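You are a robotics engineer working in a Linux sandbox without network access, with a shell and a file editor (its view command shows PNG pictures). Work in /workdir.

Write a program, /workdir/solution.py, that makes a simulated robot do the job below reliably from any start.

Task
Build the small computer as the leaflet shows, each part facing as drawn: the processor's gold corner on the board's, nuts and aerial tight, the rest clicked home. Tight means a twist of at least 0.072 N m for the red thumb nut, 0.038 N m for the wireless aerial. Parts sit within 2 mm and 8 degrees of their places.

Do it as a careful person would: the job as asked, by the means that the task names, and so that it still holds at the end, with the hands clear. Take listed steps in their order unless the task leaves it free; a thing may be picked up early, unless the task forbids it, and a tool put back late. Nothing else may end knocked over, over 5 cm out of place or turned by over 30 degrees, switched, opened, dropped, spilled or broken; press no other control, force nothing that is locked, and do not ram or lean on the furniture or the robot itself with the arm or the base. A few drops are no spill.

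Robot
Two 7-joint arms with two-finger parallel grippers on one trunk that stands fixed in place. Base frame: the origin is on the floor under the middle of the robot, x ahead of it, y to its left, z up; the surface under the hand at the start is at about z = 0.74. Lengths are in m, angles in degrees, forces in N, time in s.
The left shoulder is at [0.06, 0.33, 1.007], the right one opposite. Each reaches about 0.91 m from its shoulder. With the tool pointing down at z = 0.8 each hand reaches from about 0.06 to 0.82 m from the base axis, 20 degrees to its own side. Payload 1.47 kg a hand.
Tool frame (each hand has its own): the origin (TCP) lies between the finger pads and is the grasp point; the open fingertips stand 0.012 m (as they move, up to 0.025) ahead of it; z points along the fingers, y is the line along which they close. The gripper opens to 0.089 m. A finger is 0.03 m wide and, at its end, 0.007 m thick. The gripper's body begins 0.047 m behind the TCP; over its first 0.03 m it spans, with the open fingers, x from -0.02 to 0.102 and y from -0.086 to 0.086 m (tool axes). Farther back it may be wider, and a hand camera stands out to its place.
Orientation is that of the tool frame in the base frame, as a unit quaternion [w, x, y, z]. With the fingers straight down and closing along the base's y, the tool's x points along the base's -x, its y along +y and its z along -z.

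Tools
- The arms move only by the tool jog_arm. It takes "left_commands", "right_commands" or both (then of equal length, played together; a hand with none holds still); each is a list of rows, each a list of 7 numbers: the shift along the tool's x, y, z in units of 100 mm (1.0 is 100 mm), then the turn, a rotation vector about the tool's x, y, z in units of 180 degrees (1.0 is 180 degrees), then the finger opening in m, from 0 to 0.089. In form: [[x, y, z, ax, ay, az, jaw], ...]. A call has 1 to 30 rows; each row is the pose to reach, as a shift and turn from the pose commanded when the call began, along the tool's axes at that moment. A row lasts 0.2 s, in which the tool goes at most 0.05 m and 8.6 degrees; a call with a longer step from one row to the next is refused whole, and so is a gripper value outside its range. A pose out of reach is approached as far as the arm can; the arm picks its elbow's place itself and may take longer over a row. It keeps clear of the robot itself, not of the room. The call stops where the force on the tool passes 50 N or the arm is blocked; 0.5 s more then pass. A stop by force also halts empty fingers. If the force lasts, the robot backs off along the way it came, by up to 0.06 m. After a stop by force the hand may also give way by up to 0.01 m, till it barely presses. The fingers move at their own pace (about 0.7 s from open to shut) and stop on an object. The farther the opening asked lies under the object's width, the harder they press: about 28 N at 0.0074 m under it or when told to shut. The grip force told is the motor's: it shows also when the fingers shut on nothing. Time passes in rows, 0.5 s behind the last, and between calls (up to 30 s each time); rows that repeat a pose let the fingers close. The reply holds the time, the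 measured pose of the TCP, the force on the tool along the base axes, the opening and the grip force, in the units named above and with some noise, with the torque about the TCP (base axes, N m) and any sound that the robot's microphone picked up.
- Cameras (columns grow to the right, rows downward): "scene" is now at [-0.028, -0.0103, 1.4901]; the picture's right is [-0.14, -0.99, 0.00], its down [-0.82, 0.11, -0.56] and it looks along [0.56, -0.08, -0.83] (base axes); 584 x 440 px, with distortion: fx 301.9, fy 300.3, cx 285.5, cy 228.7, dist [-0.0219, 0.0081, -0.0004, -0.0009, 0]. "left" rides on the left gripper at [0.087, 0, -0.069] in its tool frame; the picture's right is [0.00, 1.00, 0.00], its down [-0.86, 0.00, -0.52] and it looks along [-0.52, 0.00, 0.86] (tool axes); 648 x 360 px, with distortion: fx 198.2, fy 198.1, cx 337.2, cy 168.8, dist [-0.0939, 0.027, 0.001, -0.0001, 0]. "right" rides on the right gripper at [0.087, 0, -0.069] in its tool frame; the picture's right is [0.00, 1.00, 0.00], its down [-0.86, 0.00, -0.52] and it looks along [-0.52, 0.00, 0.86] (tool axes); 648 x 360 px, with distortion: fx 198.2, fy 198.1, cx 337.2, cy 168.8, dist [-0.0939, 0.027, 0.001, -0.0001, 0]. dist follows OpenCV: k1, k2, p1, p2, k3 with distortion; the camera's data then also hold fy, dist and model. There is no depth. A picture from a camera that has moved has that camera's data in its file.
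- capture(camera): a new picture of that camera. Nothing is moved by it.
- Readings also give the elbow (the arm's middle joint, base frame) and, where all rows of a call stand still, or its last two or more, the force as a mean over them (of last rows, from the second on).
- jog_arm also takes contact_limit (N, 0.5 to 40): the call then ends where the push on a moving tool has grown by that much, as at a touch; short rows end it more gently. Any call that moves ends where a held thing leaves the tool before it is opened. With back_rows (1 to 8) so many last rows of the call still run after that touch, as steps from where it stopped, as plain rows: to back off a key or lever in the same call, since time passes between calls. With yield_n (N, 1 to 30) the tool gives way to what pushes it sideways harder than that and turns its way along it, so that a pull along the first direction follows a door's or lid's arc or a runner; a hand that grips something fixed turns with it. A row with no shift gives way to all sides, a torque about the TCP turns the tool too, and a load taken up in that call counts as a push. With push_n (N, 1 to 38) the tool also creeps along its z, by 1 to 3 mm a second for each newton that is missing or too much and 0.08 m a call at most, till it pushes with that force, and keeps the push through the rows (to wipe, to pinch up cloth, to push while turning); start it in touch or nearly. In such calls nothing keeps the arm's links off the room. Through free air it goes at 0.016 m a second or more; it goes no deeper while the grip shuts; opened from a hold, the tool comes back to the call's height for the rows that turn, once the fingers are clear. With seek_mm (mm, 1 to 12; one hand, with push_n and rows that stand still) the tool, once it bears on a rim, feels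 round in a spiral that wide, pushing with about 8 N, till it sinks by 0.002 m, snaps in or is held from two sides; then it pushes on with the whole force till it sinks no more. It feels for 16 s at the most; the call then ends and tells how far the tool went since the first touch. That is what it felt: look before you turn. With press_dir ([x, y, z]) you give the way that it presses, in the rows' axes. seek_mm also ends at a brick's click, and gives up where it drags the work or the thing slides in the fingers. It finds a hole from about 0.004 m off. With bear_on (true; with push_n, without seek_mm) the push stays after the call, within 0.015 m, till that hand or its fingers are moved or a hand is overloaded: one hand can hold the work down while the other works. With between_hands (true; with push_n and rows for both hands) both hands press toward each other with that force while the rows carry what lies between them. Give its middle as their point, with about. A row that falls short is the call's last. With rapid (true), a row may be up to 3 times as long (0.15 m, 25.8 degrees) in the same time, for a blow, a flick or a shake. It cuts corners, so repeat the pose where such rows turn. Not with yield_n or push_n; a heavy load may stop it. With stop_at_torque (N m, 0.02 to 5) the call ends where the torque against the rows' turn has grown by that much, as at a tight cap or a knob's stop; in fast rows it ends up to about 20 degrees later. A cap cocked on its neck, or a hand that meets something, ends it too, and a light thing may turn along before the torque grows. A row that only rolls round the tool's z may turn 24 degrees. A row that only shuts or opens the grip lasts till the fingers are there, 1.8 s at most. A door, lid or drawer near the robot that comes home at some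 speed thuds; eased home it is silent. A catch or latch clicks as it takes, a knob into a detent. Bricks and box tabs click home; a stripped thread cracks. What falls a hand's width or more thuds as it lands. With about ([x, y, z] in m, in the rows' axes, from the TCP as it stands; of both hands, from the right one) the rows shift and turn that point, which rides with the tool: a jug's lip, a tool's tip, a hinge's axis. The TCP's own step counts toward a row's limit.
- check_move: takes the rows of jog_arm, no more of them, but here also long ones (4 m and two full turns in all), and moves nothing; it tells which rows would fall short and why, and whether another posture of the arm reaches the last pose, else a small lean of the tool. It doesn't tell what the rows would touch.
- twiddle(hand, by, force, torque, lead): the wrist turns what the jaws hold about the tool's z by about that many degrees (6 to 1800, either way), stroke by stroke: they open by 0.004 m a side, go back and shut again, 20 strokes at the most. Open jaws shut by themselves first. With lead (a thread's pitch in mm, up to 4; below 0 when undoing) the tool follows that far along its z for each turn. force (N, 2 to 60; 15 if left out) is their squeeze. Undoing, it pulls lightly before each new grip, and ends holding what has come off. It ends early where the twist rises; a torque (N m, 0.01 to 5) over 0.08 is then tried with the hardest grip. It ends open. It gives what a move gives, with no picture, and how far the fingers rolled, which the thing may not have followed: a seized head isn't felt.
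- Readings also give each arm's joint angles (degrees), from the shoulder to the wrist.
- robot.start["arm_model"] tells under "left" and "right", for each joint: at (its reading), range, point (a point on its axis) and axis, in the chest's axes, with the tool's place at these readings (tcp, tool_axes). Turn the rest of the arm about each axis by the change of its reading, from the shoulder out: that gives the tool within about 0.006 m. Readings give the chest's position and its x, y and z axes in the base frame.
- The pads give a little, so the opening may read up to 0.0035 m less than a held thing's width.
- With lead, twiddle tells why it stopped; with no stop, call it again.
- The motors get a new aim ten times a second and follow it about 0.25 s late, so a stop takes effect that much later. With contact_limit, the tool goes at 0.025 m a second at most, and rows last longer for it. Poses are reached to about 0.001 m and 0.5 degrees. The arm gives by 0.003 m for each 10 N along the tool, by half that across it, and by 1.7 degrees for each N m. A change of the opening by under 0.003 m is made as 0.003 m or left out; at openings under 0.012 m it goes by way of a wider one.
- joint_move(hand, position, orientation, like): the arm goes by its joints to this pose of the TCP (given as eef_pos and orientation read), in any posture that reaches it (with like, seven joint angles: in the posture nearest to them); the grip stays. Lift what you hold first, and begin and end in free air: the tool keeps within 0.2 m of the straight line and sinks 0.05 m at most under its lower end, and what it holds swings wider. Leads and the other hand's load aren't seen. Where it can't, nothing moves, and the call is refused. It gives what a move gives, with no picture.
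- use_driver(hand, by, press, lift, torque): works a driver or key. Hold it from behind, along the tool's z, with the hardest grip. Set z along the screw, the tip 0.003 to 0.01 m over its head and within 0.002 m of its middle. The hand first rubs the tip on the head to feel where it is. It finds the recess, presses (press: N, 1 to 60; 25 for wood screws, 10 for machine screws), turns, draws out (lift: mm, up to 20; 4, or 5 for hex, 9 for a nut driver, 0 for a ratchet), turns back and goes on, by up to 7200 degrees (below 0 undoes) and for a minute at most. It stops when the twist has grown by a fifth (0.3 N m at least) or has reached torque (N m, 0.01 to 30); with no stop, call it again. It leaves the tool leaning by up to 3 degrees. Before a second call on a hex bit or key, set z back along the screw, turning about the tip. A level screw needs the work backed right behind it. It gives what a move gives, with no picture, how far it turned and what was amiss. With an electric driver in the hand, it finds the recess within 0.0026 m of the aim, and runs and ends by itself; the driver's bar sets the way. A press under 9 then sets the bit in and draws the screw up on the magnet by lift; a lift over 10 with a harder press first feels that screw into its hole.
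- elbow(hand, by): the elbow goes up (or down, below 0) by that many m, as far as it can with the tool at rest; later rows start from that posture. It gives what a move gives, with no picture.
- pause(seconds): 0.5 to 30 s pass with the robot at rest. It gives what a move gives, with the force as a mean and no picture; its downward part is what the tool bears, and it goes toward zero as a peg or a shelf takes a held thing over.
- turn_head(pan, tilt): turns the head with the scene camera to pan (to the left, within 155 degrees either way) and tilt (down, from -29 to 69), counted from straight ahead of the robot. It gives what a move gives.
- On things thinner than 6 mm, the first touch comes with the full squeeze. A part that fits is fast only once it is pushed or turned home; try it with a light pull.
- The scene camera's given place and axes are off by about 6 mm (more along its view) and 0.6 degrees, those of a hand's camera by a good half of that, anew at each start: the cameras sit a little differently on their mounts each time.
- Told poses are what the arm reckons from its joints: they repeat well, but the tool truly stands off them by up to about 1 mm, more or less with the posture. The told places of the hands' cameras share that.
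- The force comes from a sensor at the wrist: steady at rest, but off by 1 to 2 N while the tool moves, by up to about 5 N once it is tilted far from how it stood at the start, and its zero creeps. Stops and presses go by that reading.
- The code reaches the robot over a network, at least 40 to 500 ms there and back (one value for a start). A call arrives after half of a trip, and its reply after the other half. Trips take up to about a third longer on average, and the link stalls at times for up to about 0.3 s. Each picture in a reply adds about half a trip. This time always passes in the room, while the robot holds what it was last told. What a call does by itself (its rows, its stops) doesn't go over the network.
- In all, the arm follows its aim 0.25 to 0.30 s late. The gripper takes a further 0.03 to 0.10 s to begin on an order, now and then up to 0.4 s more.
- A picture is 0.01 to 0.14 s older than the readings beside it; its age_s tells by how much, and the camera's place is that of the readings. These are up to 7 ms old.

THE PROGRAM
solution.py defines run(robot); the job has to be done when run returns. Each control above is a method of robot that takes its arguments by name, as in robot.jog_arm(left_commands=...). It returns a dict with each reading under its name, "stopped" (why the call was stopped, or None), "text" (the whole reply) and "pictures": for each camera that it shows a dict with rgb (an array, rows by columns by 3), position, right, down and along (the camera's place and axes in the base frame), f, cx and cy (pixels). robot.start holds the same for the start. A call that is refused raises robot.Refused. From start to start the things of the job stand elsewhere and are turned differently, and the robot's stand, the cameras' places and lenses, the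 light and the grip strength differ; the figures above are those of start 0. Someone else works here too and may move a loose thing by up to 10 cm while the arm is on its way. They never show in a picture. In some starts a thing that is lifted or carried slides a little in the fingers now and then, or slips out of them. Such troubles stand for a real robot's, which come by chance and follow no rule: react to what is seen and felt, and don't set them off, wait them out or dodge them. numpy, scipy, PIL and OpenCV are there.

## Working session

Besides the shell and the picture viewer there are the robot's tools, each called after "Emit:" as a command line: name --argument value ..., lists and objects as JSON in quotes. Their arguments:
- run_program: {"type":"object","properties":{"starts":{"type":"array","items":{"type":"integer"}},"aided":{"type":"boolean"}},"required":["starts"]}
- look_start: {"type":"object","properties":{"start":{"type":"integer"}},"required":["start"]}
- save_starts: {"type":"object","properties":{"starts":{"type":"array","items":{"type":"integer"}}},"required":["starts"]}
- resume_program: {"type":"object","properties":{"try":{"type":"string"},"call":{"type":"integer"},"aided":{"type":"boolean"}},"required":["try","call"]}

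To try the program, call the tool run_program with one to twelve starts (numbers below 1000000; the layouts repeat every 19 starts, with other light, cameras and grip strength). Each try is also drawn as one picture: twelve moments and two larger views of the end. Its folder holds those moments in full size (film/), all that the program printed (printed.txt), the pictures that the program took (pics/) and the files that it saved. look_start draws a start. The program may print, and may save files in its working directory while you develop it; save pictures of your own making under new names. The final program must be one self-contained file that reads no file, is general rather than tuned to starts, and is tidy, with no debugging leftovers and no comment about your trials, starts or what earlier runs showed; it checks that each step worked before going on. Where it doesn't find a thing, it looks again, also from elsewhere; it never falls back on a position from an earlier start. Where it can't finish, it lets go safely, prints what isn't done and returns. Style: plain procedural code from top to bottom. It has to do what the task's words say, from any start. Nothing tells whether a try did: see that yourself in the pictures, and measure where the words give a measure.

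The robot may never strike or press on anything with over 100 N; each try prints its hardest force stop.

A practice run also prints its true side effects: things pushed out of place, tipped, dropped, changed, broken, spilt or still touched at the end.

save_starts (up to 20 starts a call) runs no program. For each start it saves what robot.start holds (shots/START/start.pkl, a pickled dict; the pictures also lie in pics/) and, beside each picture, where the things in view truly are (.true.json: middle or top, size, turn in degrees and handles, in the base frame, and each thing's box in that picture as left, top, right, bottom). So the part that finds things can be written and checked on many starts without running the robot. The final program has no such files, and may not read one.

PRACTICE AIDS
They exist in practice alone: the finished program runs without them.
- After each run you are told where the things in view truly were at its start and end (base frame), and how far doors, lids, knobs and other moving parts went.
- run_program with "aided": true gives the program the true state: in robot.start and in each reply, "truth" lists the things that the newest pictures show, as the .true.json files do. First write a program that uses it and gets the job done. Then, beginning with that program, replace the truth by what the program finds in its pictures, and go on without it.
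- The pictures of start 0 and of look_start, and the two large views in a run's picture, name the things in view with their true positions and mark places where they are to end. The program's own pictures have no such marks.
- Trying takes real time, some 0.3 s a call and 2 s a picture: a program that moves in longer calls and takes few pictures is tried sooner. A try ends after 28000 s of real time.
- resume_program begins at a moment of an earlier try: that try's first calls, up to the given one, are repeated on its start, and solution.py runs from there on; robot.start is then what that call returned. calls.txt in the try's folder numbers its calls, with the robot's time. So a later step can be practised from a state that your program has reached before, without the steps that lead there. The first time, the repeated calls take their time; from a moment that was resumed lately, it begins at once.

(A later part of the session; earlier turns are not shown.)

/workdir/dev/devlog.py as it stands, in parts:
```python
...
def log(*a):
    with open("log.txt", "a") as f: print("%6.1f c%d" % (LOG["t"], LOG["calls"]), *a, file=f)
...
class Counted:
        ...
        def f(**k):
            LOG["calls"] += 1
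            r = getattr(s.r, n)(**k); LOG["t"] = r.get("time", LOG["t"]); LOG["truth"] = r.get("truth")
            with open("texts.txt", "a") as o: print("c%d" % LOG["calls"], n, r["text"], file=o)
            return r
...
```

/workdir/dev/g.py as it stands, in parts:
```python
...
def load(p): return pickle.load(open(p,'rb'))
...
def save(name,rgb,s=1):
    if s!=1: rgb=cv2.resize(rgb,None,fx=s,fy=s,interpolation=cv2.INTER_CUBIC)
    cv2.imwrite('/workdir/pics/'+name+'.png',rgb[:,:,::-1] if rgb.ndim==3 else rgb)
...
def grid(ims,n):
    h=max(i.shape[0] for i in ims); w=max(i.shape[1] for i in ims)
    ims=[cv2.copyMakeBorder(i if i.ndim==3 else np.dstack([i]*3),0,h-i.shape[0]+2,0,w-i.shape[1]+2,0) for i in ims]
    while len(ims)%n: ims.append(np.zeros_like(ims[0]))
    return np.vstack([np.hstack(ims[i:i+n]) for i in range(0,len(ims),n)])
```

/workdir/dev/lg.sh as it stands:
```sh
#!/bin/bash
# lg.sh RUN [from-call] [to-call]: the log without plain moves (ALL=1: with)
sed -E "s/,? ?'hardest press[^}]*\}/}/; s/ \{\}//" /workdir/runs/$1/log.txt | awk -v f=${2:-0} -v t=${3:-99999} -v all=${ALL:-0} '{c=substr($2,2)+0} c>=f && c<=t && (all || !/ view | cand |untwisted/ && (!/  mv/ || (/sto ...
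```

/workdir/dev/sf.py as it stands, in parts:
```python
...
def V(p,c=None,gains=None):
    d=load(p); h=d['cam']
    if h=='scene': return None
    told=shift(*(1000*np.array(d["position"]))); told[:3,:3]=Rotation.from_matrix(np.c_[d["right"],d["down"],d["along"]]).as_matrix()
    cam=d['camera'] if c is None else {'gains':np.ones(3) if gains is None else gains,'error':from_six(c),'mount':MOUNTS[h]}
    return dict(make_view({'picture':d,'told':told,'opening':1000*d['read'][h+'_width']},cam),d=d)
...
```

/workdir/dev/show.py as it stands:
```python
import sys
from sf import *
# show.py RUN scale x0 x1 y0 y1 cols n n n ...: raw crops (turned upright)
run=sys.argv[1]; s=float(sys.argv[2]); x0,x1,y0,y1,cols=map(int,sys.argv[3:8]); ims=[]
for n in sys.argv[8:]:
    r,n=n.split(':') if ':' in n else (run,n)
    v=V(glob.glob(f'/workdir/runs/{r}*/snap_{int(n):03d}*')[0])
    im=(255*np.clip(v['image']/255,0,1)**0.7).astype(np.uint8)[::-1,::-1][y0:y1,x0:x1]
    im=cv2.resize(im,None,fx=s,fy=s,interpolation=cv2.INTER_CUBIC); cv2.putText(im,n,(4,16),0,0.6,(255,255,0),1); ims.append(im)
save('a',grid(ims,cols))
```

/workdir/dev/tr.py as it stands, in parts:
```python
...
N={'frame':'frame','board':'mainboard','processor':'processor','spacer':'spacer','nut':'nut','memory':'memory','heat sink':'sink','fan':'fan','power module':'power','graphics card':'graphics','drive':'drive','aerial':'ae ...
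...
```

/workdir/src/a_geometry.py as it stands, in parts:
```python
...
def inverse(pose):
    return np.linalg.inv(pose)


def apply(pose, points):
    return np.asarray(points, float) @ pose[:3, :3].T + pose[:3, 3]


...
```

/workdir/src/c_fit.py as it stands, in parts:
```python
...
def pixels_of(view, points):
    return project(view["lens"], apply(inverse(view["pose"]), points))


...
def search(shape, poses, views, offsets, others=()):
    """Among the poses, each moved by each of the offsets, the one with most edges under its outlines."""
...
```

```bash
cd /workdir/dev && python3 show.py 026_start2 1.6 190 430 110 330 4 145 146 147 148; cp ../pics/a.png ../pics/b.png; W=150 ./lg.sh 026_start9 480 700 | grep -v "mv \|view" | awk '!/sighted/ || ($6>1.6 && $5==25)' | head -24; grep -E "c(49|50)[0-9] view" ../runs/026_start9/log.txt | head -5;  W=150 ./lg.sh 026_start6 500 760 | grep -v "mv \|view" | awk '!/sighted/ || ($5==25)' | head -24; grep -E "c(5[0-5])[0-9] view" ../runs/026_start6/log.txt
```

```text
c480 group frame [0.1 -0.0 0.0 -0. -0.0 -0.0] e0.84
c480 seated processor [-0.0 0.6 0.2 -0.4 0.5 -0.2] e0.6 c0.76
c480 MARK step 10 heat sink
c480 plan heat sink left cost 11.1 54 64.0 [57.0 0. 0.0] [0. 0. 36.6] fitting
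c485 fit heat sink [1.2 -0.0 0.3 0.0 -0.0 -0.1] e0.7 c0.84
c487 closed heat sink 54.1 54 [-0.5 0. 0.0 -0.1 0.1 -0.1] [0.6 -0.3 0.1]
c488 INJECT drop heat sink 0.41
c563 plan heat sink right cost 14.3 53.2 63.2 [-165.6 1.9 0.5] [-0. -8.0 34.4] pinch
c568 fit heat sink [-0.1 1.1 0.0 0. 0. -0.7] e0.4 c0.34
c569 MISSED heat sink [-0.3 0.3 7.1 0.1 -0. -0.1]
c658 plan heat sink right cost 9.8 54 64.0 [-254.0 8.4 12.0] [0. -0. 31.6] fitting
c663 fit heat sink [1.1 6.9 -0.0 -0.0 -0. -4.2] e0.2 c0.36
c665 closed heat sink 41.9 54 [-0.1 -0.3 -0.3 -0.0 0.0 0.0] [-0.4 -0.1 0.0]
c666 MISSED heat sink [-0.1 -0.3 -0.3 -0.0 0.0 0.0]
1297.0 c495 view 109 right
1301.6 c497 view 110 right
1306.2 c499 view 111 right
1311.0 c501 view 112 right
1333.0 c503 view 113 right
c500 group frame [-0.3 0.2 -0.0 -0.0 -0.0 0.0] e0.87
c500 seated processor [-0.2 -0.1 0.2 1.1 0.4 -0.3] e0.6 c0.78
c500 MARK step 10 heat sink
c500 plan heat sink right cost 5.1 54 64.0 [-182.5 -0. -0.] [-0. -0. 36.6] fitting
c505 fit heat sink [-1.6 -3.0 -0. -0. 0. 2.3] e0.2 c0.03
c513 sighted heat sink 25 2.7 [318.1 -418.3 758.3] tilt 1
c522 sighted heat sink 25 2.6 [318.2 -420.7 758.8] tilt 1
c522 plan heat sink right cost 4.8 54 64.0 [-180.3 0. 0.] [0. 0. 36.6] fitting
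c527 fit heat sink [0.1 -0.2 -0.3 0. 0.0 0.2] e0.6 c0.77
c529 closed heat sink 54.0 54 [-0.0 0.1 0.0 0.2 -0.0 -0.2] [0.4 -0.4 0.]
c530 INJECT drop heat sink 0.38
c544 sighted heat sink 25 0.6 [402.5 -195.1 805.9] tilt 95
c583 sighted heat sink 25 1.1 [770.2 -148.4 767.2] tilt 25
c593 sighted heat sink 25 1.3 [737.4 -172.4 774.4] tilt 95
c606 sighted heat sink 25 1.3 [754.0 -162.7 788.2] tilt 15
c621 sighted heat sink 25 1.2 [780.5 -147.5 760.9] tilt 14
c636 sighted heat sink 25 1.4 [745.6 -156.4 797.6] tilt 25
c636 plan heat sink right cost 36.4 61 71.0 [-270. 25. -0.] [-1.0 -38.2 10.8] rough
c642 fit heat sink [6.5 1.4 0.0 0. 0. 0.3] e0.0 c0.71
c644 closed heat sink 0.0 61 [0.1 -0.2 -0.1 -0. -0.1 0.] [0.0 -0.4 0.0]
c645 MISSED heat sink [0.1 -0.2 -0.1 -0. -0.1 0.]
c654 sighted heat sink 25 1.9 [750.3 -151.1 763.5] tilt 37
c679 sighted heat sink 25 1.3 [758.8 -164.1 792.3] tilt 24
c694 sighted heat sink 25 1.4 [750.7 -156.9 789.3] tilt 29
1270.1 c500 view 119 left
1277.6 c505 view 120 right
1282.6 c507 view 121 right
1286.3 c509 view 122 right
1289.9 c511 view 123 right
1293.5 c513 view 124 right
1311.4 c516 view 125 right
1315.1 c518 view 126 right
1318.8 c520 view 127 right
1322.5 c522 view 128 right
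1338.1 c527 view 129 right
1354.2 c535 view 130 right
1359.3 c538 view 131 right
1364.0 c541 view 132 right
1369.3 c544 view 133 right
1389.9 c546 view 134 right
1393.6 c548 view 135 right
1397.6 c550 view 136 right
1401.5 c552 view 137 right
1431.3 c555 view 138 left
1433.7 c557 view 139 left
1436.4 c559 view 140 left
```

View /workdir/pics/b.png

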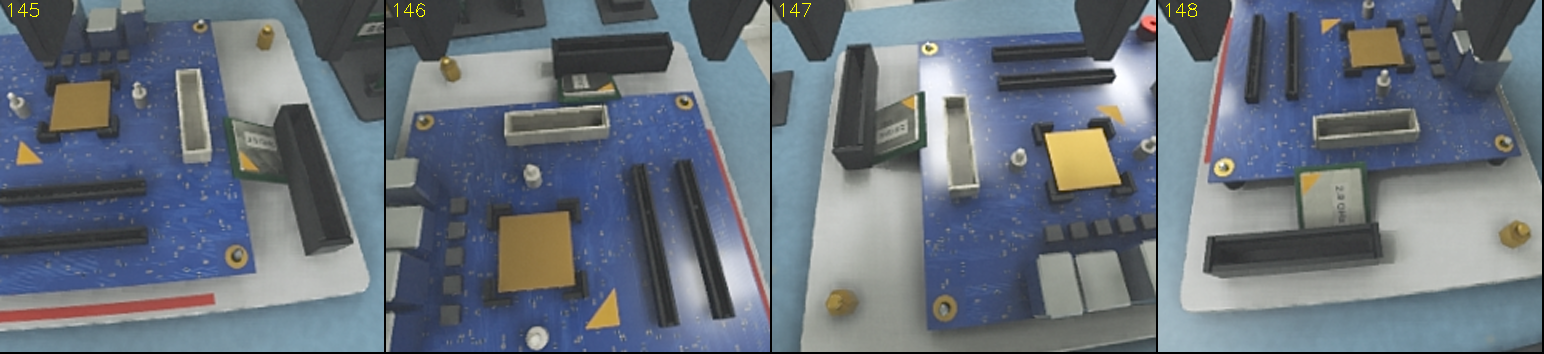

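```bash
cd /workdir/dev && python3 show.py 026_start9 1.2 140 480 60 350 4 109 110 111 112 026_start6:130 026_start6:131 026_start6:132 026_start6:133
```

```text
(no output)
```

View /workdir/pics/a.png

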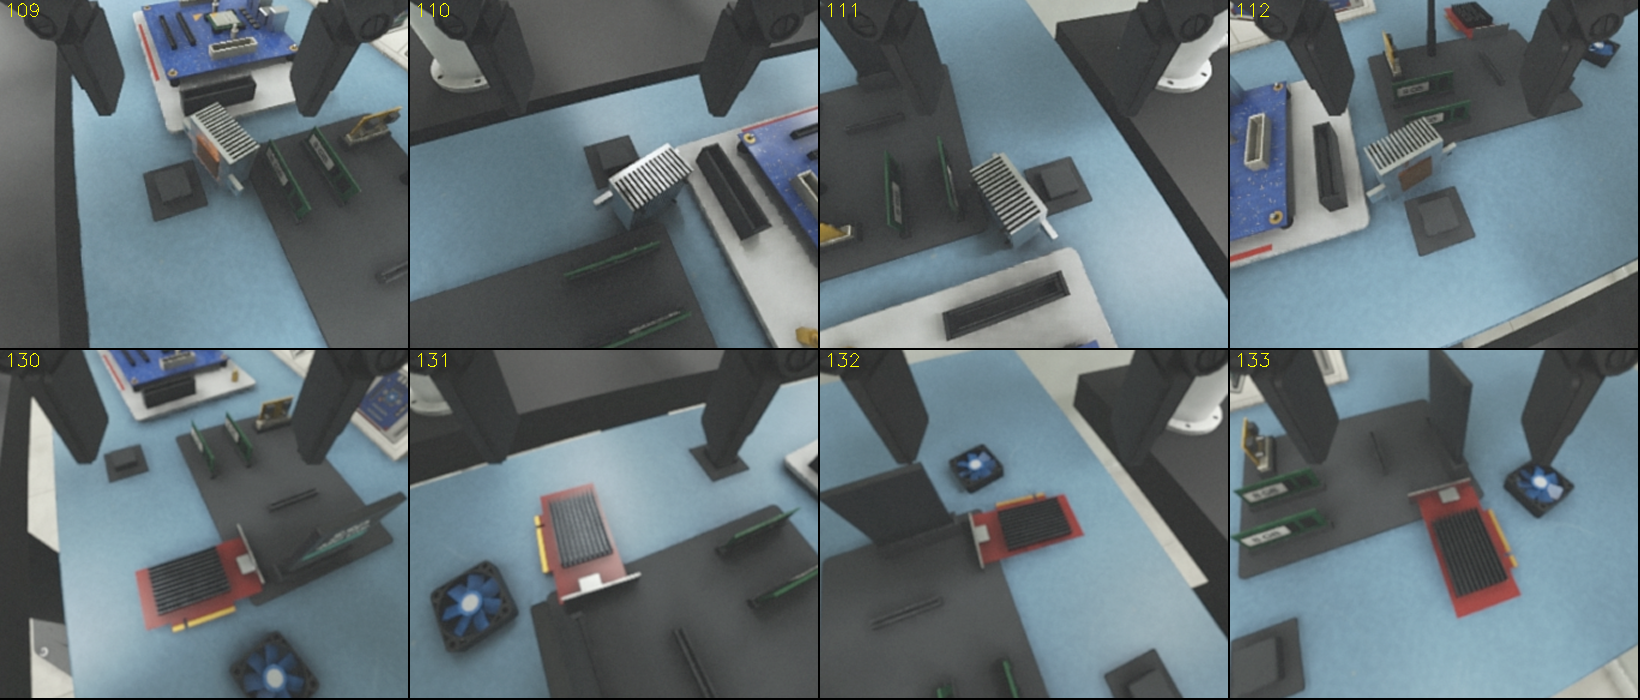

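```bash
cd /workdir/dev && W=130 ./lg.sh 026_start9 172 431 | grep -v "view\|contact_limit: 2.5" | cut -c1-130 | tail -42; echo; W=130 ./lg.sh 026_start8 174 301 | grep "sighted\|plan\|put\|closed"; grep -E " view" ../runs/026_start9/log.txt | awk '{c=substr($2,2)+0} c>255 && c<400 {printf "%s:%s ", $2,$4}'
```

```text
c212 INJECT drop nut 1 0.33
c226 sighted nut 1 25 2.7 [248.4 291.3 745.6] tilt 94
c239 sighted nut 1 25 2.5 [248.4 291.4 745.3] tilt 89
c239 plan nut 1 left cost 28.1 16 26.0 [73.9 24.0 -6.9] [15.9 13.1 18.1] pinch
c244 fit nut 1 [-0.8 -2.2 -0.0 -0. 0. -2.7] e0.5 c0.92
c246 closed nut 1 16.0 16 [-0.4 -0.1 0.4 0.0 0.0 -0.0] [-0.3 -0.1 -0.8]
c248 put down nut 1 cost 24.8 [270. 224.1 767.5] [90. -40. 0.]
c268 sighted nut 1 25 2.9 [274.0 212.5 747.6] tilt 91
c268 plan nut 1 left cost 20.0 16 26.0 [92.0 -0. 0.] [11.0 15.8 16.7] pinch
c273 fit nut 1 [0.1 -0.5 -0.0 0. -0. -5.] e0.8 c0.97
c275 closed nut 1 14.7 16 [-0.5 0.6 -0.8 0.0 0.0 0.0] [0.4 -0.1 -1.7]
c277 put down nut 1 cost 8.4 [593.2 311.6 764.5] [120. -60.6 -35.]
c297 sighted nut 1 25 3.0 [598.4 299.4 748.6] tilt 111
c297 plan nut 1 left cost 31.7 16 26.0 [192.5 -0. 0.] [6.1 18.7 9.9] pinch
c303 fit nut 1 [0.4 0.6 -0.0 -0. -0. 2.1] e0.5 c1.00
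c305 closed nut 1 15.7 16 [0.3 0.9 0.0 -0.1 -0.0 0.0] [0.1 0.4 0.1]
c307 put down nut 1 cost 6.8 [593.6 310.9 763.4] [120. -60.6 -35.]
c328 sighted nut 1 25 2.7 [597.1 298.1 747.5] tilt 121
c328 plan nut 1 left cost 33.1 16 26.0 [207.9 -0. -0.] [18.9 -5.7 6.7] pinch
c334 fit nut 1 [2.9 2.9 -0.0 -0. 0. -5.2] e0.5 c0.87
c336 closed nut 1 13.1 16 [-0.2 -0.1 0.4 0.1 -0.0 0.1] [0.1 0.6 0.1]
c338 put down nut 1 cost 6.9 [593.6 310.9 764.3] [120. -60.6 -35.]
c340 mv l [593.7 311. 821.9] err [4.5 -9.1 10.7 33.3 -49.9 -61.4] F [0.3 0.5 0.7] w 4.8 {stopped: in row 4 (left hand): the held t
c341 LOST nut 1
c354 sighted nut 1 25 2.8 [619.8 308.2 747.6] tilt 113
c354 plan nut 1 left cost 32.1 16 26.0 [188.5 0. -0.] [18.6 -6.5 9.3] pinch
c359 fit nut 1 [1.8 1.3 -0. 0. -0. 1.2] e0.5 c0.91
c361 closed nut 1 13.1 16 [0.5 0.0 -0.4 -0.1 0.1 0.0] [0.4 0.4 -0.1]
c363 put down nut 1 cost 6.8 [593.8 310.6 763.0] [120. -60.6 -35.]
c384 sighted nut 1 25 3.0 [600.4 299.6 747.3] tilt 93
c384 plan nut 1 left cost 19.6 16 26.0 [210. -0. -0.] [1.4 18.0 16.1] pinch
c390 fit nut 1 [0.0 0.6 -0.0 -0. 0. -5.4] e0.7 c0.95
c392 closed nut 1 14.7 16 [-0.1 -0.4 0.3 -0.1 -0.0 -0.1] [0.2 0.9 0.1]
c394 put down nut 1 cost 6.9 [593.4 311.4 764.1] [120. -60.6 -35.]
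c415 sighted nut 1 25 3.0 [598.8 302.6 748.7] tilt 111
c415 plan nut 1 left cost 34.8 16 26.0 [305.4 0. -0.] [-6.5 15.1 1.5] pinch
c421 fit nut 1 [-0.1 0.9 -0.0 -0. -0. -3.0] e0.7 c0.96
c423 closed nut 1 14.7 16 [0.3 0.0 0.3 0.0 0.1 0.] [-0.9 0.1 0.1]
c425 put down nut 1 cost 1.2 [599.7 330. 767.1] [180. 0. 5.]
c431 FAILED nut 1
c431 MARK step 9 processor
c431 plan processor right cost 7.1 37.6 47.6 [-95.1 -0. 0.] [-0. 0. 22.3] fitting

c174 plan nut 1 left cost 0.6 16 26.0 [165. -0. 0.] [0. -0. 27.6] fitting
c180 closed nut 1 15.1 16 [-0.2 0.1 0.0 0.0 0.2 0.0] [-0.5 0.1 0.1]
c192 sighted nut 1 25 3.1 [295.7 275.8 746.6] tilt 179
c192 plan nut 1 left cost 29.9 16 26.0 [135. 0. 0.] [-8.8 -9.1 -15.1] rough
c198 closed nut 1 15.9 16 [0.0 0.1 0.0 -0.1 0.1 0.0] [-0.6 0.4 -0.1]
c200 put down nut 1 cost 3.9 [301.9 393.1 774.9] [240. -34.6 20.]
c219 sighted nut 1 25 3.2 [296.4 381.8 746.4] tilt 180
c219 plan nut 1 left cost 29.7 16 26.0 [150. 0. 0.] [-10.3 -8.2 -14.9] rough
c226 closed nut 1 15.9 16 [0.5 -0.0 0.1 0.0 -0.1 0.0] [-0.5 0.3 0.1]
c228 put down nut 1 cost 7.8 [472.0 553.9 769.0] [120. -60.6 -35.]
c248 sighted nut 1 25 3.2 [481.5 543.5 747.5] tilt 90
c248 plan nut 1 left cost 20.3 16 26.0 [120.2 0. -0.] [18.0 6.3 17.1] pinch
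c257 closed nut 1 14.8 16 [0.3 0.2 -0.8 0.2 0.1 -0.0] [-0.0 0.5 -0.1]
c259 put down nut 1 cost 6.6 [503.1 521.9 763.5] [120. -60.6 -35.]
c276 sighted nut 1 25 3.3 [509.0 512.3 746.6] tilt 0
c276 plan nut 1 left cost 0.4 16 26.0 [205.8 -0. 0.] [-0. 0. 27.6] fitting
c283 closed nut 1 14.8 16 [0.2 -0.2 0.6 -0.1 0.0 0.0] [-0.3 -0.0 -0.2]
c301 plan processor left cost 6.7 37.6 47.6 [89.3 0. 0.] [0. -0. 22.3] fitting
c259:66 c262:67 c265:68 c268:69 c273:70 c287:71 c290:72 c294:73 c297:74 c303:75 c318:76 c321:77 c325:78 c328:79 c334:80 c344:81 c347:82 c351:83 c354:84 c359:85 c374:86 c377:87 c381:88 c384:89 c390:90 
```

```bash
cd /workdir/dev && python3 show.py 026_start9 5 280 345 150 210 4 71 72 73 74 76 77 78 79 86 87 88 89; ALL=1 W=170 ./lg.sh 026_start9 278 284;  ALL=1 W=170 ./lg.sh 026_start9 396 401
```

```text
c278 mv l [273.9 201.5 820.9] err [-0.3 0.3 -0.2 -0.0 -0.2 -0.0] F [0.3 -0.2 0.6] w 14.7 
c279 mv l [593.3 311.7 820.9] err [-0.0 0.4 1.5 -0.1 0.0 -0.1] F [-1.3 0.0 0.7] w 14.7 
c280 mv l [593.3 311.7 776.5] err [-0.1 0.2 0.8 -0.2 0.0 -0.1] F [-1.2 -0.3 0.7] w 14.7 {contact_limit: 8} 
c281 mv l [593.3 311.7 749.5] err [15.1 -0.0 -4.6 -0.3 0.1 -0.1] F [-0.5 -0.1 0.8] w 14.7 {contact_limit: 2.5} {stopped: in row 9 (left hand): contact}
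c282 mv l [593.6 311.2 765.6] err [-0.0 0.0 0.2 -0.2 0.0 -0.1] F [-1.0 -0.2 0.8] w 22.7 
c283 mv l [572.5 347.9 780.9] err [0.2 0.4 0.2 -0.1 0.0 -0.0] F [-1.3 -0.1 1.0] w 22.7 
c284 mv l [572.4 347.8 823.] err [-0.1 0.1 -0.3 0.1 -0.1 0.0] F [-1.2 -0.4 0.6] w 22.7 
c396 mv l [593.4 311.4 822.3] err [0.7 0.5 -0.1 0.2 0.1 -0.0] F [-1.0 -0.4 1.1] w 14.7 
c397 mv l [593.4 311.4 776.1] err [-0.5 -0.0 0.2 0.0 0.1 0.] F [-1.0 -0.3 1.2] w 14.7 {contact_limit: 8} 
c398 mv l [593.4 311.4 749.1] err [13.6 -0.3 -5.4 0.0 0.0 -0.0] F [-0.4 -0.4 0.8] w 14.7 {contact_limit: 2.5} {stopped: in row 9 (left hand): contact}
c399 mv l [593.2 312.1 764.] err [-0.0 -0.1 0.2 0.0 0.0 -0.0] F [-0.8 -0.3 1.1] w 22.7 
c400 mv l [572. 348.7 779.3] err [-0.1 -0.3 0.6 0.0 0.0 -0.0] F [-1.0 -0.3 1.4] w 22.7 
c401 mv l [572.1 348.7 823.] err [0.1 0.1 0.6 0.1 -0.0 -0.0] F [-1.0 -0.3 1.2] w 22.7 
```

View /workdir/pics/a.png

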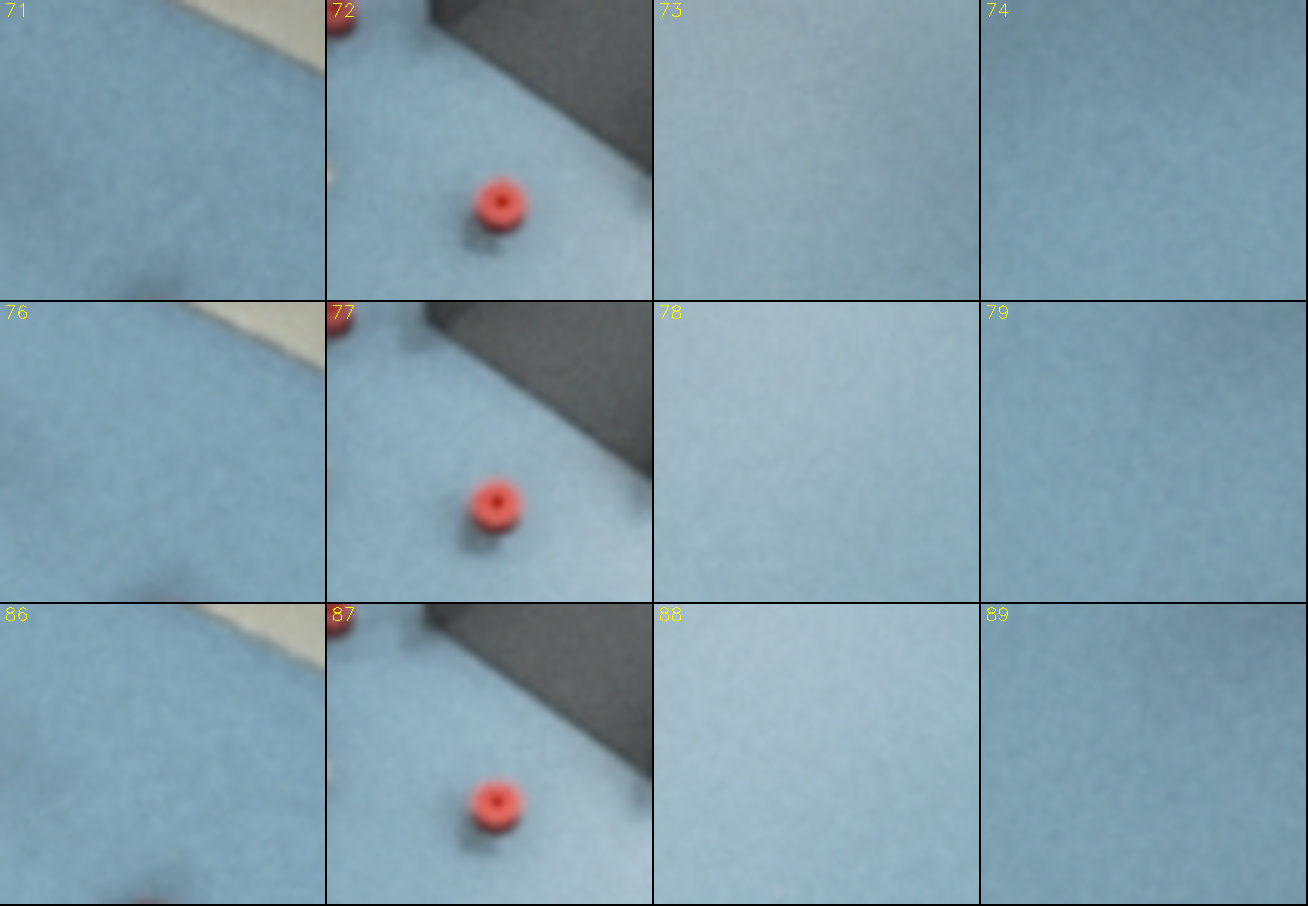

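```bash
cd /workdir/dev && cat > at.py <<'E'
import sys
from sf import *
# at.py RUN x y z radius size cols n...: crops round a point
run=sys.argv[1]; P=np.array(sys.argv[2:5],float); R,size,cols=map(int,sys.argv[5:8]); ims=[]
for n in sys.argv[8:]:
    v=V(glob.glob(f'/workdir/runs/{run}/snap_{int(n):03d}*')[0]); c=pixels_of(v,P); r=R*v['lens'][0]/apply(inverse(v['pose']),P)[2]; s=size/2/r
    im=(255*np.clip(v['image']/255,0,1)**0.8).astype(np.uint8)
    im=cv2.warpAffine(im,np.array([[-s,0,size/2+s*c[0]],[0,-s,size/2+s*c[1]]]),(size,size),flags=cv2.INTER_CUBIC); cv2.putText(im,n,(4,16),0,0.6,(255,255,0),1); ims.append(im)
save('a',grid(ims,cols))
E
python3 at.py 026_start9 598 300 747 20 150 8 71 72 73 74 76 77 78 79 86 87 88 89 91 92 93 94
```

```text
(no output)
```

View /workdir/pics/a.png

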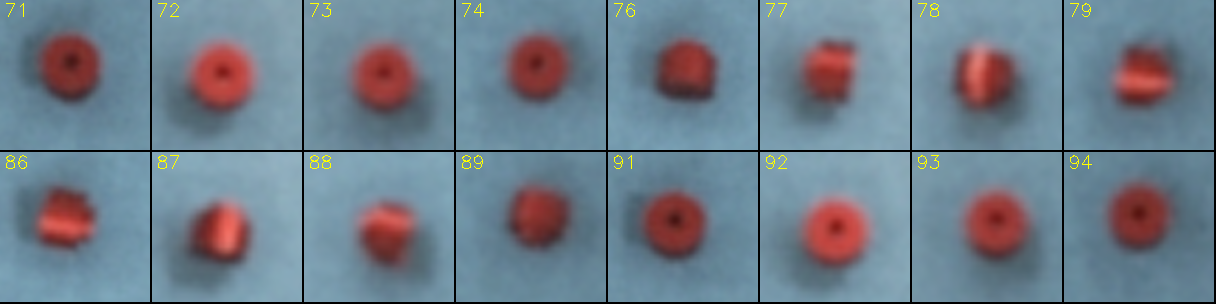

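```bash
cd /workdir/dev && python3 - <<'E'
import pickle,glob
d=pickle.load(open(glob.glob('/workdir/runs/026_start9/snap_110*')[0],'rb'))
print([t for t in d['truth'] if 'sink' in t['name']])
E
cat > sg.py <<'E'
import re,glob,pickle,sys,numpy as np
from tr import N
def cases(runs):
    out=[]
    for r in runs:
      for run in sorted(glob.glob(f'/workdir/runs/{r}*')):
        views=[]; last=None
        for l in open(run+'/log.txt'):
            m=re.search(r' view (\d+)',l)
            if m: views.append(int(m[1]))
            m=re.search(r' c(\d+) sighted (.*) (25|50|100) (-?[\d.]+) \[(.*)\] tilt (\d+)',l)
            if m:
                c=dict(run=run,call=m[1],name=m[2],merit=float(m[4]),pos=np.array(m[5].split(),float),tilt=int(m[6]),views=views[-4:])
                if last and last['call']==c['call']:
                    if c['merit']>last['merit']: last.update(c)
                else: out.append(c); last=c
    for c in out:
        ds=[pickle.load(open(glob.glob(c['run']+'/snap_%03d_*'%n)[0],'rb')) for n in c['views']]
        k=c['name'].rstrip(' 1234'); known=[p[:3,3] for n,p in ds[0]['poses'].items() if n.rstrip(' 1234')==k]
        ts=[t for d in ds for t in d['truth'] or [] if N[k] in t['name'] and not any(np.linalg.norm(1000*np.array(t['centre'])[:2]-p[:2])<6 for p in known)]
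        c['place']=ds[0]['pose'][:3,3]
        c['true']=min(ts,key=lambda t:np.linalg.norm(1000*np.array(t['centre'])-c['place']),default=None)
        c['err']=np.linalg.norm(1000*np.array(c['true']['centre'])-c['pos']) if c['true'] else 999
        c['off']=np.linalg.norm(1000*np.array(c['true']['centre'][:2])-c['place'][:2]) if c['true'] else 999
    return out
if __name__=='__main__':
    C=cases(sys.argv[1:]); pickle.dump(C,open('/workdir/dev/cases.pkl','wb'))
    for k in N:
        cs=[c for c in C if c['name'].rstrip(' 1234')==k]
        print(k,'| right:',' '.join('%.1f'%c['merit'] for c in cs if c['err']<5),'| missed though near:',' '.join('%s@%s:%.1f(%.0f)'%(c['run'].split('_start')[1],c['views'][0],c['merit'],c['err']) for c in cs if c['err']>=5 and c['off']<90),'| absent:',' '.join('%.1f'%c['merit'] for c in cs if c['err']>=5 and c['off']>=90))
E
python3 sg.py 026
```

```text
[{'name': 'finned heat sink', 'centre': [0.322, -0.193, 0.767], 'size': [0.084, 0.054, 0.035], 'yaw': 106.0, 'tilt': 90, 'foot_top_z': [0.74, 0.794]}]
frame | right:  | missed though near:  | absent: 
board | right: 3.6 3.7 3.4 3.1 3.2 | missed though near:  | absent: 
processor | right: 2.4 2.4 2.4 3.5 1.9 1.9 1.9 1.9 1.7 2.0 1.9 1.6 2.0 2.0 2.0 2.0 1.9 2.0 1.9 2.0 1.9 1.9 1.6 2.0 1.9 1.9 2.0 3.5 3.8 3.8 3.1 3.2 3.2 3.6 3.8 3.8 | missed though near:  | absent: 1.0 1.0 1.0 1.0 1.1 1.0 1.1 1.0 1.0
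spacer | right: 3.5 3.7 3.5 3.6 4.0 3.9 4.0 4.0 3.9 4.0 3.6 3.3 4.0 3.4 3.6 3.9 2.6 1.6 1.8 3.5 3.7 3.6 3.2 | missed though near: 6@28:2.0(8) 6@36:1.6(25) | absent: 0.7 1.7 1.9
nut | right: 3.2 3.4 3.1 3.3 3.2 3.1 3.3 3.2 3.3 3.2 3.3 3.0 3.0 2.8 2.9 3.0 3.0 | missed though near:  | absent: 2.7 2.6
memory | right: 3.2 3.2 3.1 1.7 1.7 1.7 3.4 3.3 2.2 1.6 1.6 3.2 3.2 2.0 2.1 2.0 1.4 1.3 1.4 | missed though near:  | absent: 0.5
heat sink | right: 2.4 2.1 2.1 2.1 2.1 2.1 2.1 2.5 2.7 2.7 2.7 2.6 2.6 2.7 2.6 1.2 1.3 1.2 1.2 1.2 1.2 1.2 1.2 1.2 1.1 1.1 1.2 1.2 1.3 1.2 1.2 1.2 1.1 1.1 1.1 1.1 1.2 1.1 | missed though near: 9@109:1.1(7) 9@121:1.2(7) 9@137:1.2(12) 9@142:1.2(9) 9@150:1.2(11) 9@154:1.2(11) 9@183:1.2(5) 9@199:1.2(6) 9@228:1.2(6) 9@279:1.2(7) 9@287:1.2(6) 9@316:1.1(6) 9@329:1.1(9) 9@337:1.1(12) 9@345:1.1(11) 9@357:1.2(6) | absent: 0.6 1.4 1.4 1.4 1.3 1.4 2.0 1.4 1.4 1.4 1.3 1.4 1.4 1.2 0.9 1.1 0.9 1.1 1.1 1.3 1.3 1.5 0.8 1.6 1.0 1.6 1.1 1.2 1.2 1.5 1.1 1.2 1.2 1.0 0.6 0.9
fan | right: 2.7 2.7 1.5 1.6 1.4 3.8 2.2 3.8 2.6 2.8 2.4 2.4 2.4 2.4 2.4 2.4 2.4 3.5 3.0 3.4 2.5 2.5 2.5 2.6 2.6 2.5 | missed though near:  | absent: 
power module | right: 2.5 1.9 1.8 1.9 1.8 1.9 1.8 1.9 1.9 1.8 1.8 1.7 1.8 1.8 1.8 1.8 3.5 3.8 3.8 1.8 | missed though near: 9@496:2.1(142) | absent: 1.0 0.9 0.9 1.8 0.9 1.6 1.7 1.7 1.6 1.4 1.4 1.4 1.4 1.4 1.4 1.4 1.4 1.5 1.4 1.5 1.4 1.4 1.4 1.4 1.4 1.4 1.3 1.5 1.4 1.4 1.4 1.4 1.4 1.4
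graphics card | right: 2.6 3.4 3.3 3.2 3.2 | missed though near:  | absent: 3.3 3.3 3.1
drive | right: 3.1 | missed though near:  | absent: 2.8 3.0 4.1 2.2 2.3 1.8 2.0 1.9 1.9 1.9 2.5 2.7 0.4
aerial | right: 3.8 3.7 | missed though near: 9@660:3.1(10) | absent: 2.2 2.1 1.2 1.6 1.2 2.2 1.2 1.3 1.3 1.3 2.8 2.5 2.1 1.7 1.4 1.5 1.3 1.6 1.3 1.6 2.6 3.0
```

```bash
cd /workdir/dev && f(){ echo "== $1"; awk -v f=$2 -v t=$3 '{c=substr($2,2)+0} c>=f && c<=t' ../runs/026_start$1/log.txt | sed 's/[][]/ /g' | awk '/ view /{v=$4} /sighted/{n=NF; s=$(n-6); m=$(n-5); if($2!=pc){if(pc)printf "%s; ",b; pc=$2; bm=-9} if(m>bm){bm=m; b=sprintf("v%d s%d %.1f(%d,%d,%d)t%d",v,s,m,$(n-4),$(n-3),$(n-2),$n)}} /INJECT|MISSED|LOST|CAUGHT|put down| plan /{if(pc)printf "%s; ",b; pc=""; printf "%s ", ($3=="plan"? "plan-"$NF : $3)} END{print ""}' | cut -c1-${4:-620}; }; f 9 1699 2099; f 3 700 926; f 2 1843 2107; f 3 485 592 300; f 8 465 562 300; f 9 1461 1612 300;  f 10 397 580; f 6 1814 1963 400; f 10 736 933 400; f 6 62 334 500; f 6 1963 2077 300
```

```text
== 9
plan-fitting INJECT v499 s100 2.1(336,-191,785)t150; v503 s25 1.4(328,-191,770)t132; v507 s130 2.2(338,-191,785)t140; v511 s50 1.4(328,-191,770)t130; v519 s650 1.6(338,-191,785)t144; v523 s25 1.4(328,-191,771)t128; v527 s25 1.4(327,-193,767)t139; v531 s25 1.4(324,-193,765)t147; plan-handover MISSED v536 s100 1.4(326,-193,765)t139; v540 s250 1.5(328,-193,788)t121; v544 s50 1.4(329,-189,758)t143; v548 s25 1.4(324,-193,765)t152; v552 s25 1.5(325,-194,765)t146; v560 s650 1.6(339,-187,785)t134; v564 s50 1.4(330,-194,770)t125; v568 s50 1.5(324,-193,765)t151; v572 s50 1.4(330,-194,758)t141; plan-handover MISSED v577 s25
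== 3
plan-fitting INJECT v157 s25 1.7(475,-215,766)t0; v161 s250 1.7(621,-162,772)t116; v165 s50 1.8(646,-165,825)t111; v169 s25 1.8(475,-215,766)t0; v173 s50 0.9(726,-130,757)t86; v181 s650 1.8(474,-213,768)t0; v185 s25 1.8(475,-215,766)t0; plan-rough plan-rough plan-rough put LOST v192 s50 1.6(633,-179,794)t112; v196 s250 2.2(475,-213,769)t0; v200 s25 1.8(475,-215,766)t0; v204 s100 1.7(625,-176,788)t104; v212 s650 1.7(475,-214,768)t2; v216 s25 1.8(475,-215,766)t0; v220 s50 1.7(618,-176,773)t107; v224 s50 1.6(624,-177,785)t106; plan-fitting plan-fitting 
== 2
plan-fitting INJECT v499 s25 1.9(575,-215,765)t0; v503 s130 1.7(575,-215,765)t1; v507 s25 1.8(575,-215,765)t0; v511 s100 1.0(753,-261,775)t164; v519 s650 1.9(575,-214,767)t0; v523 s25 1.9(575,-215,765)t1; plan-fitting MISSED v528 s25 1.8(575,-215,765)t0; v532 s130 1.6(576,-213,765)t6; v536 s50 1.9(575,-215,765)t1; v544 s650 2.0(575,-215,767)t1; v548 s25 1.8(575,-215,765)t0; v552 s25 1.9(575,-215,765)t0; plan-fitting LOST v557 s25 1.9(575,-215,765)t0; v561 s250 1.9(743,-252,758)t119; v565 s50 0.9(760,-250,770)t80; v569 s25 1.8(575,-215,765)t0; v577 s650 2.0(575,-214,767)t0; v581 s50 1.8(575,-215,765)t0; v585 s25 0
== 3
plan-fitting INJECT v106 s100 1.6(361,-234,763)t2; v110 s130 1.7(361,-233,764)t0; v114 s25 1.6(361,-234,764)t2; v118 s100 0.5(453,-27,766)t57; v126 s650 1.0(451,4,782)t41; plan-fitting plan-fitting 
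== 8
plan-fitting INJECT v101 s100 2.0(351,24,789)t3; v105 s130 1.7(351,24,788)t3; v109 s25 2.1(351,24,789)t3; v117 s650 1.4(351,23,788)t4; v121 s25 2.0(351,24,789)t3; plan-fitting plan-fitting 
== 9
plan-fitting INJECT v438 s25 1.4(364,-234,763)t6; v442 s250 1.2(363,-234,762)t7; v446 s25 1.3(363,-234,763)t6; v454 s650 1.0(334,-183,772)t79; plan-fitting plan-fitting plan-fitting CAUGHT v461 s25 1.4(362,-234,762)t5; v465 s250 1.0(362,-233,761)t5; v473 s650 0.9(339,-194,777)t10; plan-fitting plan-
== 10
plan-fitting INJECT v95 s25 3.2(421,-79,772)t107; plan-rough MISSED v100 s25 3.2(422,-78,770)t91; plan-rough MISSED v105 s25 3.1(425,-81,772)t97; plan-rough CAUGHT v110 s100 1.7(419,-76,782)t179; v114 s130 1.5(419,-75,780)t3; v118 s50 1.7(419,-76,782)t179; v122 s25 1.7(419,-76,782)t179; v130 s650 1.1(419,-75,780)t1; plan-handover plan-fitting 
== 6
plan-fitting INJECT v486 s25 2.1(528,-49,797)t0; v490 s130 1.9(453,81,759)t90; v494 s100 1.7(446,195,779)t86; v498 s100 1.4(484,186,769)t113; v502 s25 1.5(471,181,789)t66; v506 s100 1.3(465,190,775)t100; v510 s25 1.6(471,187,763)t99; v518 s650 1.3(469,184,795)t55; v522 s25 1.3(473,188,768)t110; v526 s25 1.6(449,196,784)t95; plan-fitting plan-fitting 
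== 10
plan-fitting INJECT v168 s50 2.2(564,-190,797)t0; v172 s130 1.9(564,-189,796)t0; v176 s50 2.1(564,-190,797)t0; v180 s25 1.2(537,20,764)t99; v184 s25 1.6(533,13,796)t66; v188 s25 1.2(533,13,798)t63; v196 s650 1.8(565,-190,794)t0; v200 s25 2.2(564,-190,797)t1; v204 s50 1.2(529,-23,772)t123; v208 s25 1.3(524,15,780)t94; v212 s25 1.3(532,15,799)t60; v216 s50 1.3(535,20,767)t110; plan-fitting plan-fitt
== 6
plan-fitting INJECT v25 s25 2.6(575,322,747)t1; plan-fitting plan-fitting MISSED v31 s100 2.0(567,324,753)t58; v35 s250 1.7(568,363,749)t38; v39 s25 1.6(571,346,755)t65; v43 s100 1.6(562,321,743)t101; v47 s25 1.8(563,325,747)t125; v55 s650 1.6(332,-360,805)t151; v59 s25 0.7(324,-352,741)t128; v63 s100 1.7(345,-422,752)t76; v67 s50 1.9(344,-413,747)t59; plan-fitting put v72 s25 3.4(660,509,756)t0; plan-pinch put v77 s25 3.5(629,327,745)t91; plan-pinch put v82 s25 3.7(509,511,747)t1; plan-fitting 
== 6
plan-fitting INJECT v534 s100 1.8(441,-163,793)t0; v538 s130 1.2(441,-161,780)t103; v542 s25 2.0(441,-164,793)t0; v550 s650 1.8(442,-163,795)t0; v554 s25 1.9(441,-163,793)t0; v558 s25 1.9(441,-163,793)t0; v562 s25 1.9(441,-163,793)t0; plan-fitting 
```

```bash
cd /workdir && ls && ls dev && wc -l src/*.py && ls runs | tail -5 && cat dev/mk.py
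```

```text
dev
pics
runs
shots
solution.py
src
start0
at.py
base0.py
c1.py
c2.py
cal.pkl
cal0.py
cases.pkl
cd.py
closes.py
devlog.py
e1.py
e2.py
e3.py
e4.py
e5.py
e6.py
ed.py
elb.py
f1.py
f2.py
f3.py
f4.py
fm.py
g.py
joints.py
jt.py
k1.py
lg.sh
m1.py
m2.py
m3.py
meas.py
mk.py
n_find.py
p1.py
p2.py
p3.py
p4.py
reach.py
room.py
s1.py
s2.py
s3.py
sf.py
sg.py
show.py
slips.py
src_v1
steps.sh
t1.py
t2.py
t3.py
tr.py
x1.py
x2.py
x3.py
x4.py
x5.py
x6.py
xa.py
   183 src/a_geometry.py
   125 src/b_models.py
   222 src/c_fit.py
   254 src/d_find.py
   178 src/e_motion.py
   346 src/f_world.py
   400 src/g_pick.py
   271 src/h_job.py
  1979 total
026_start8
026_start9
027_start13
027_start6
028_start6
import sys,glob,re,base64,zlib
# mk.py            dev build;  mk.py RUN CALL [extra.py]  dev build that resumes;  mk.py final
a=sys.argv[1:]; parts=[open(f).read() for f in sorted(glob.glob('/workdir/src/*.py'))]
if a==['final']:
    s=''.join(l for l in ''.join(parts).splitlines(True) if '# DEV' not in l).replace('#FINAL ','')
else:
    extra=[open(x).read() for x in a if x.endswith('.py')]; a=[x for x in a if not x.endswith('.py')]
    r=(int(a[1]),base64.b64encode(zlib.compress(open(f'/workdir/runs/{a[0]}/mark_{a[1]}.pkl','rb').read())).decode()) if a else None
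    s=parts[0]+f'\nRESUME={r!r}\n'+open('/workdir/dev/devlog.py').read()+''.join(parts[1:]+extra)
compile(s,'s','exec'); open('/workdir/solution.py','w').write(s); print(len(s.splitlines()),'lines')
```

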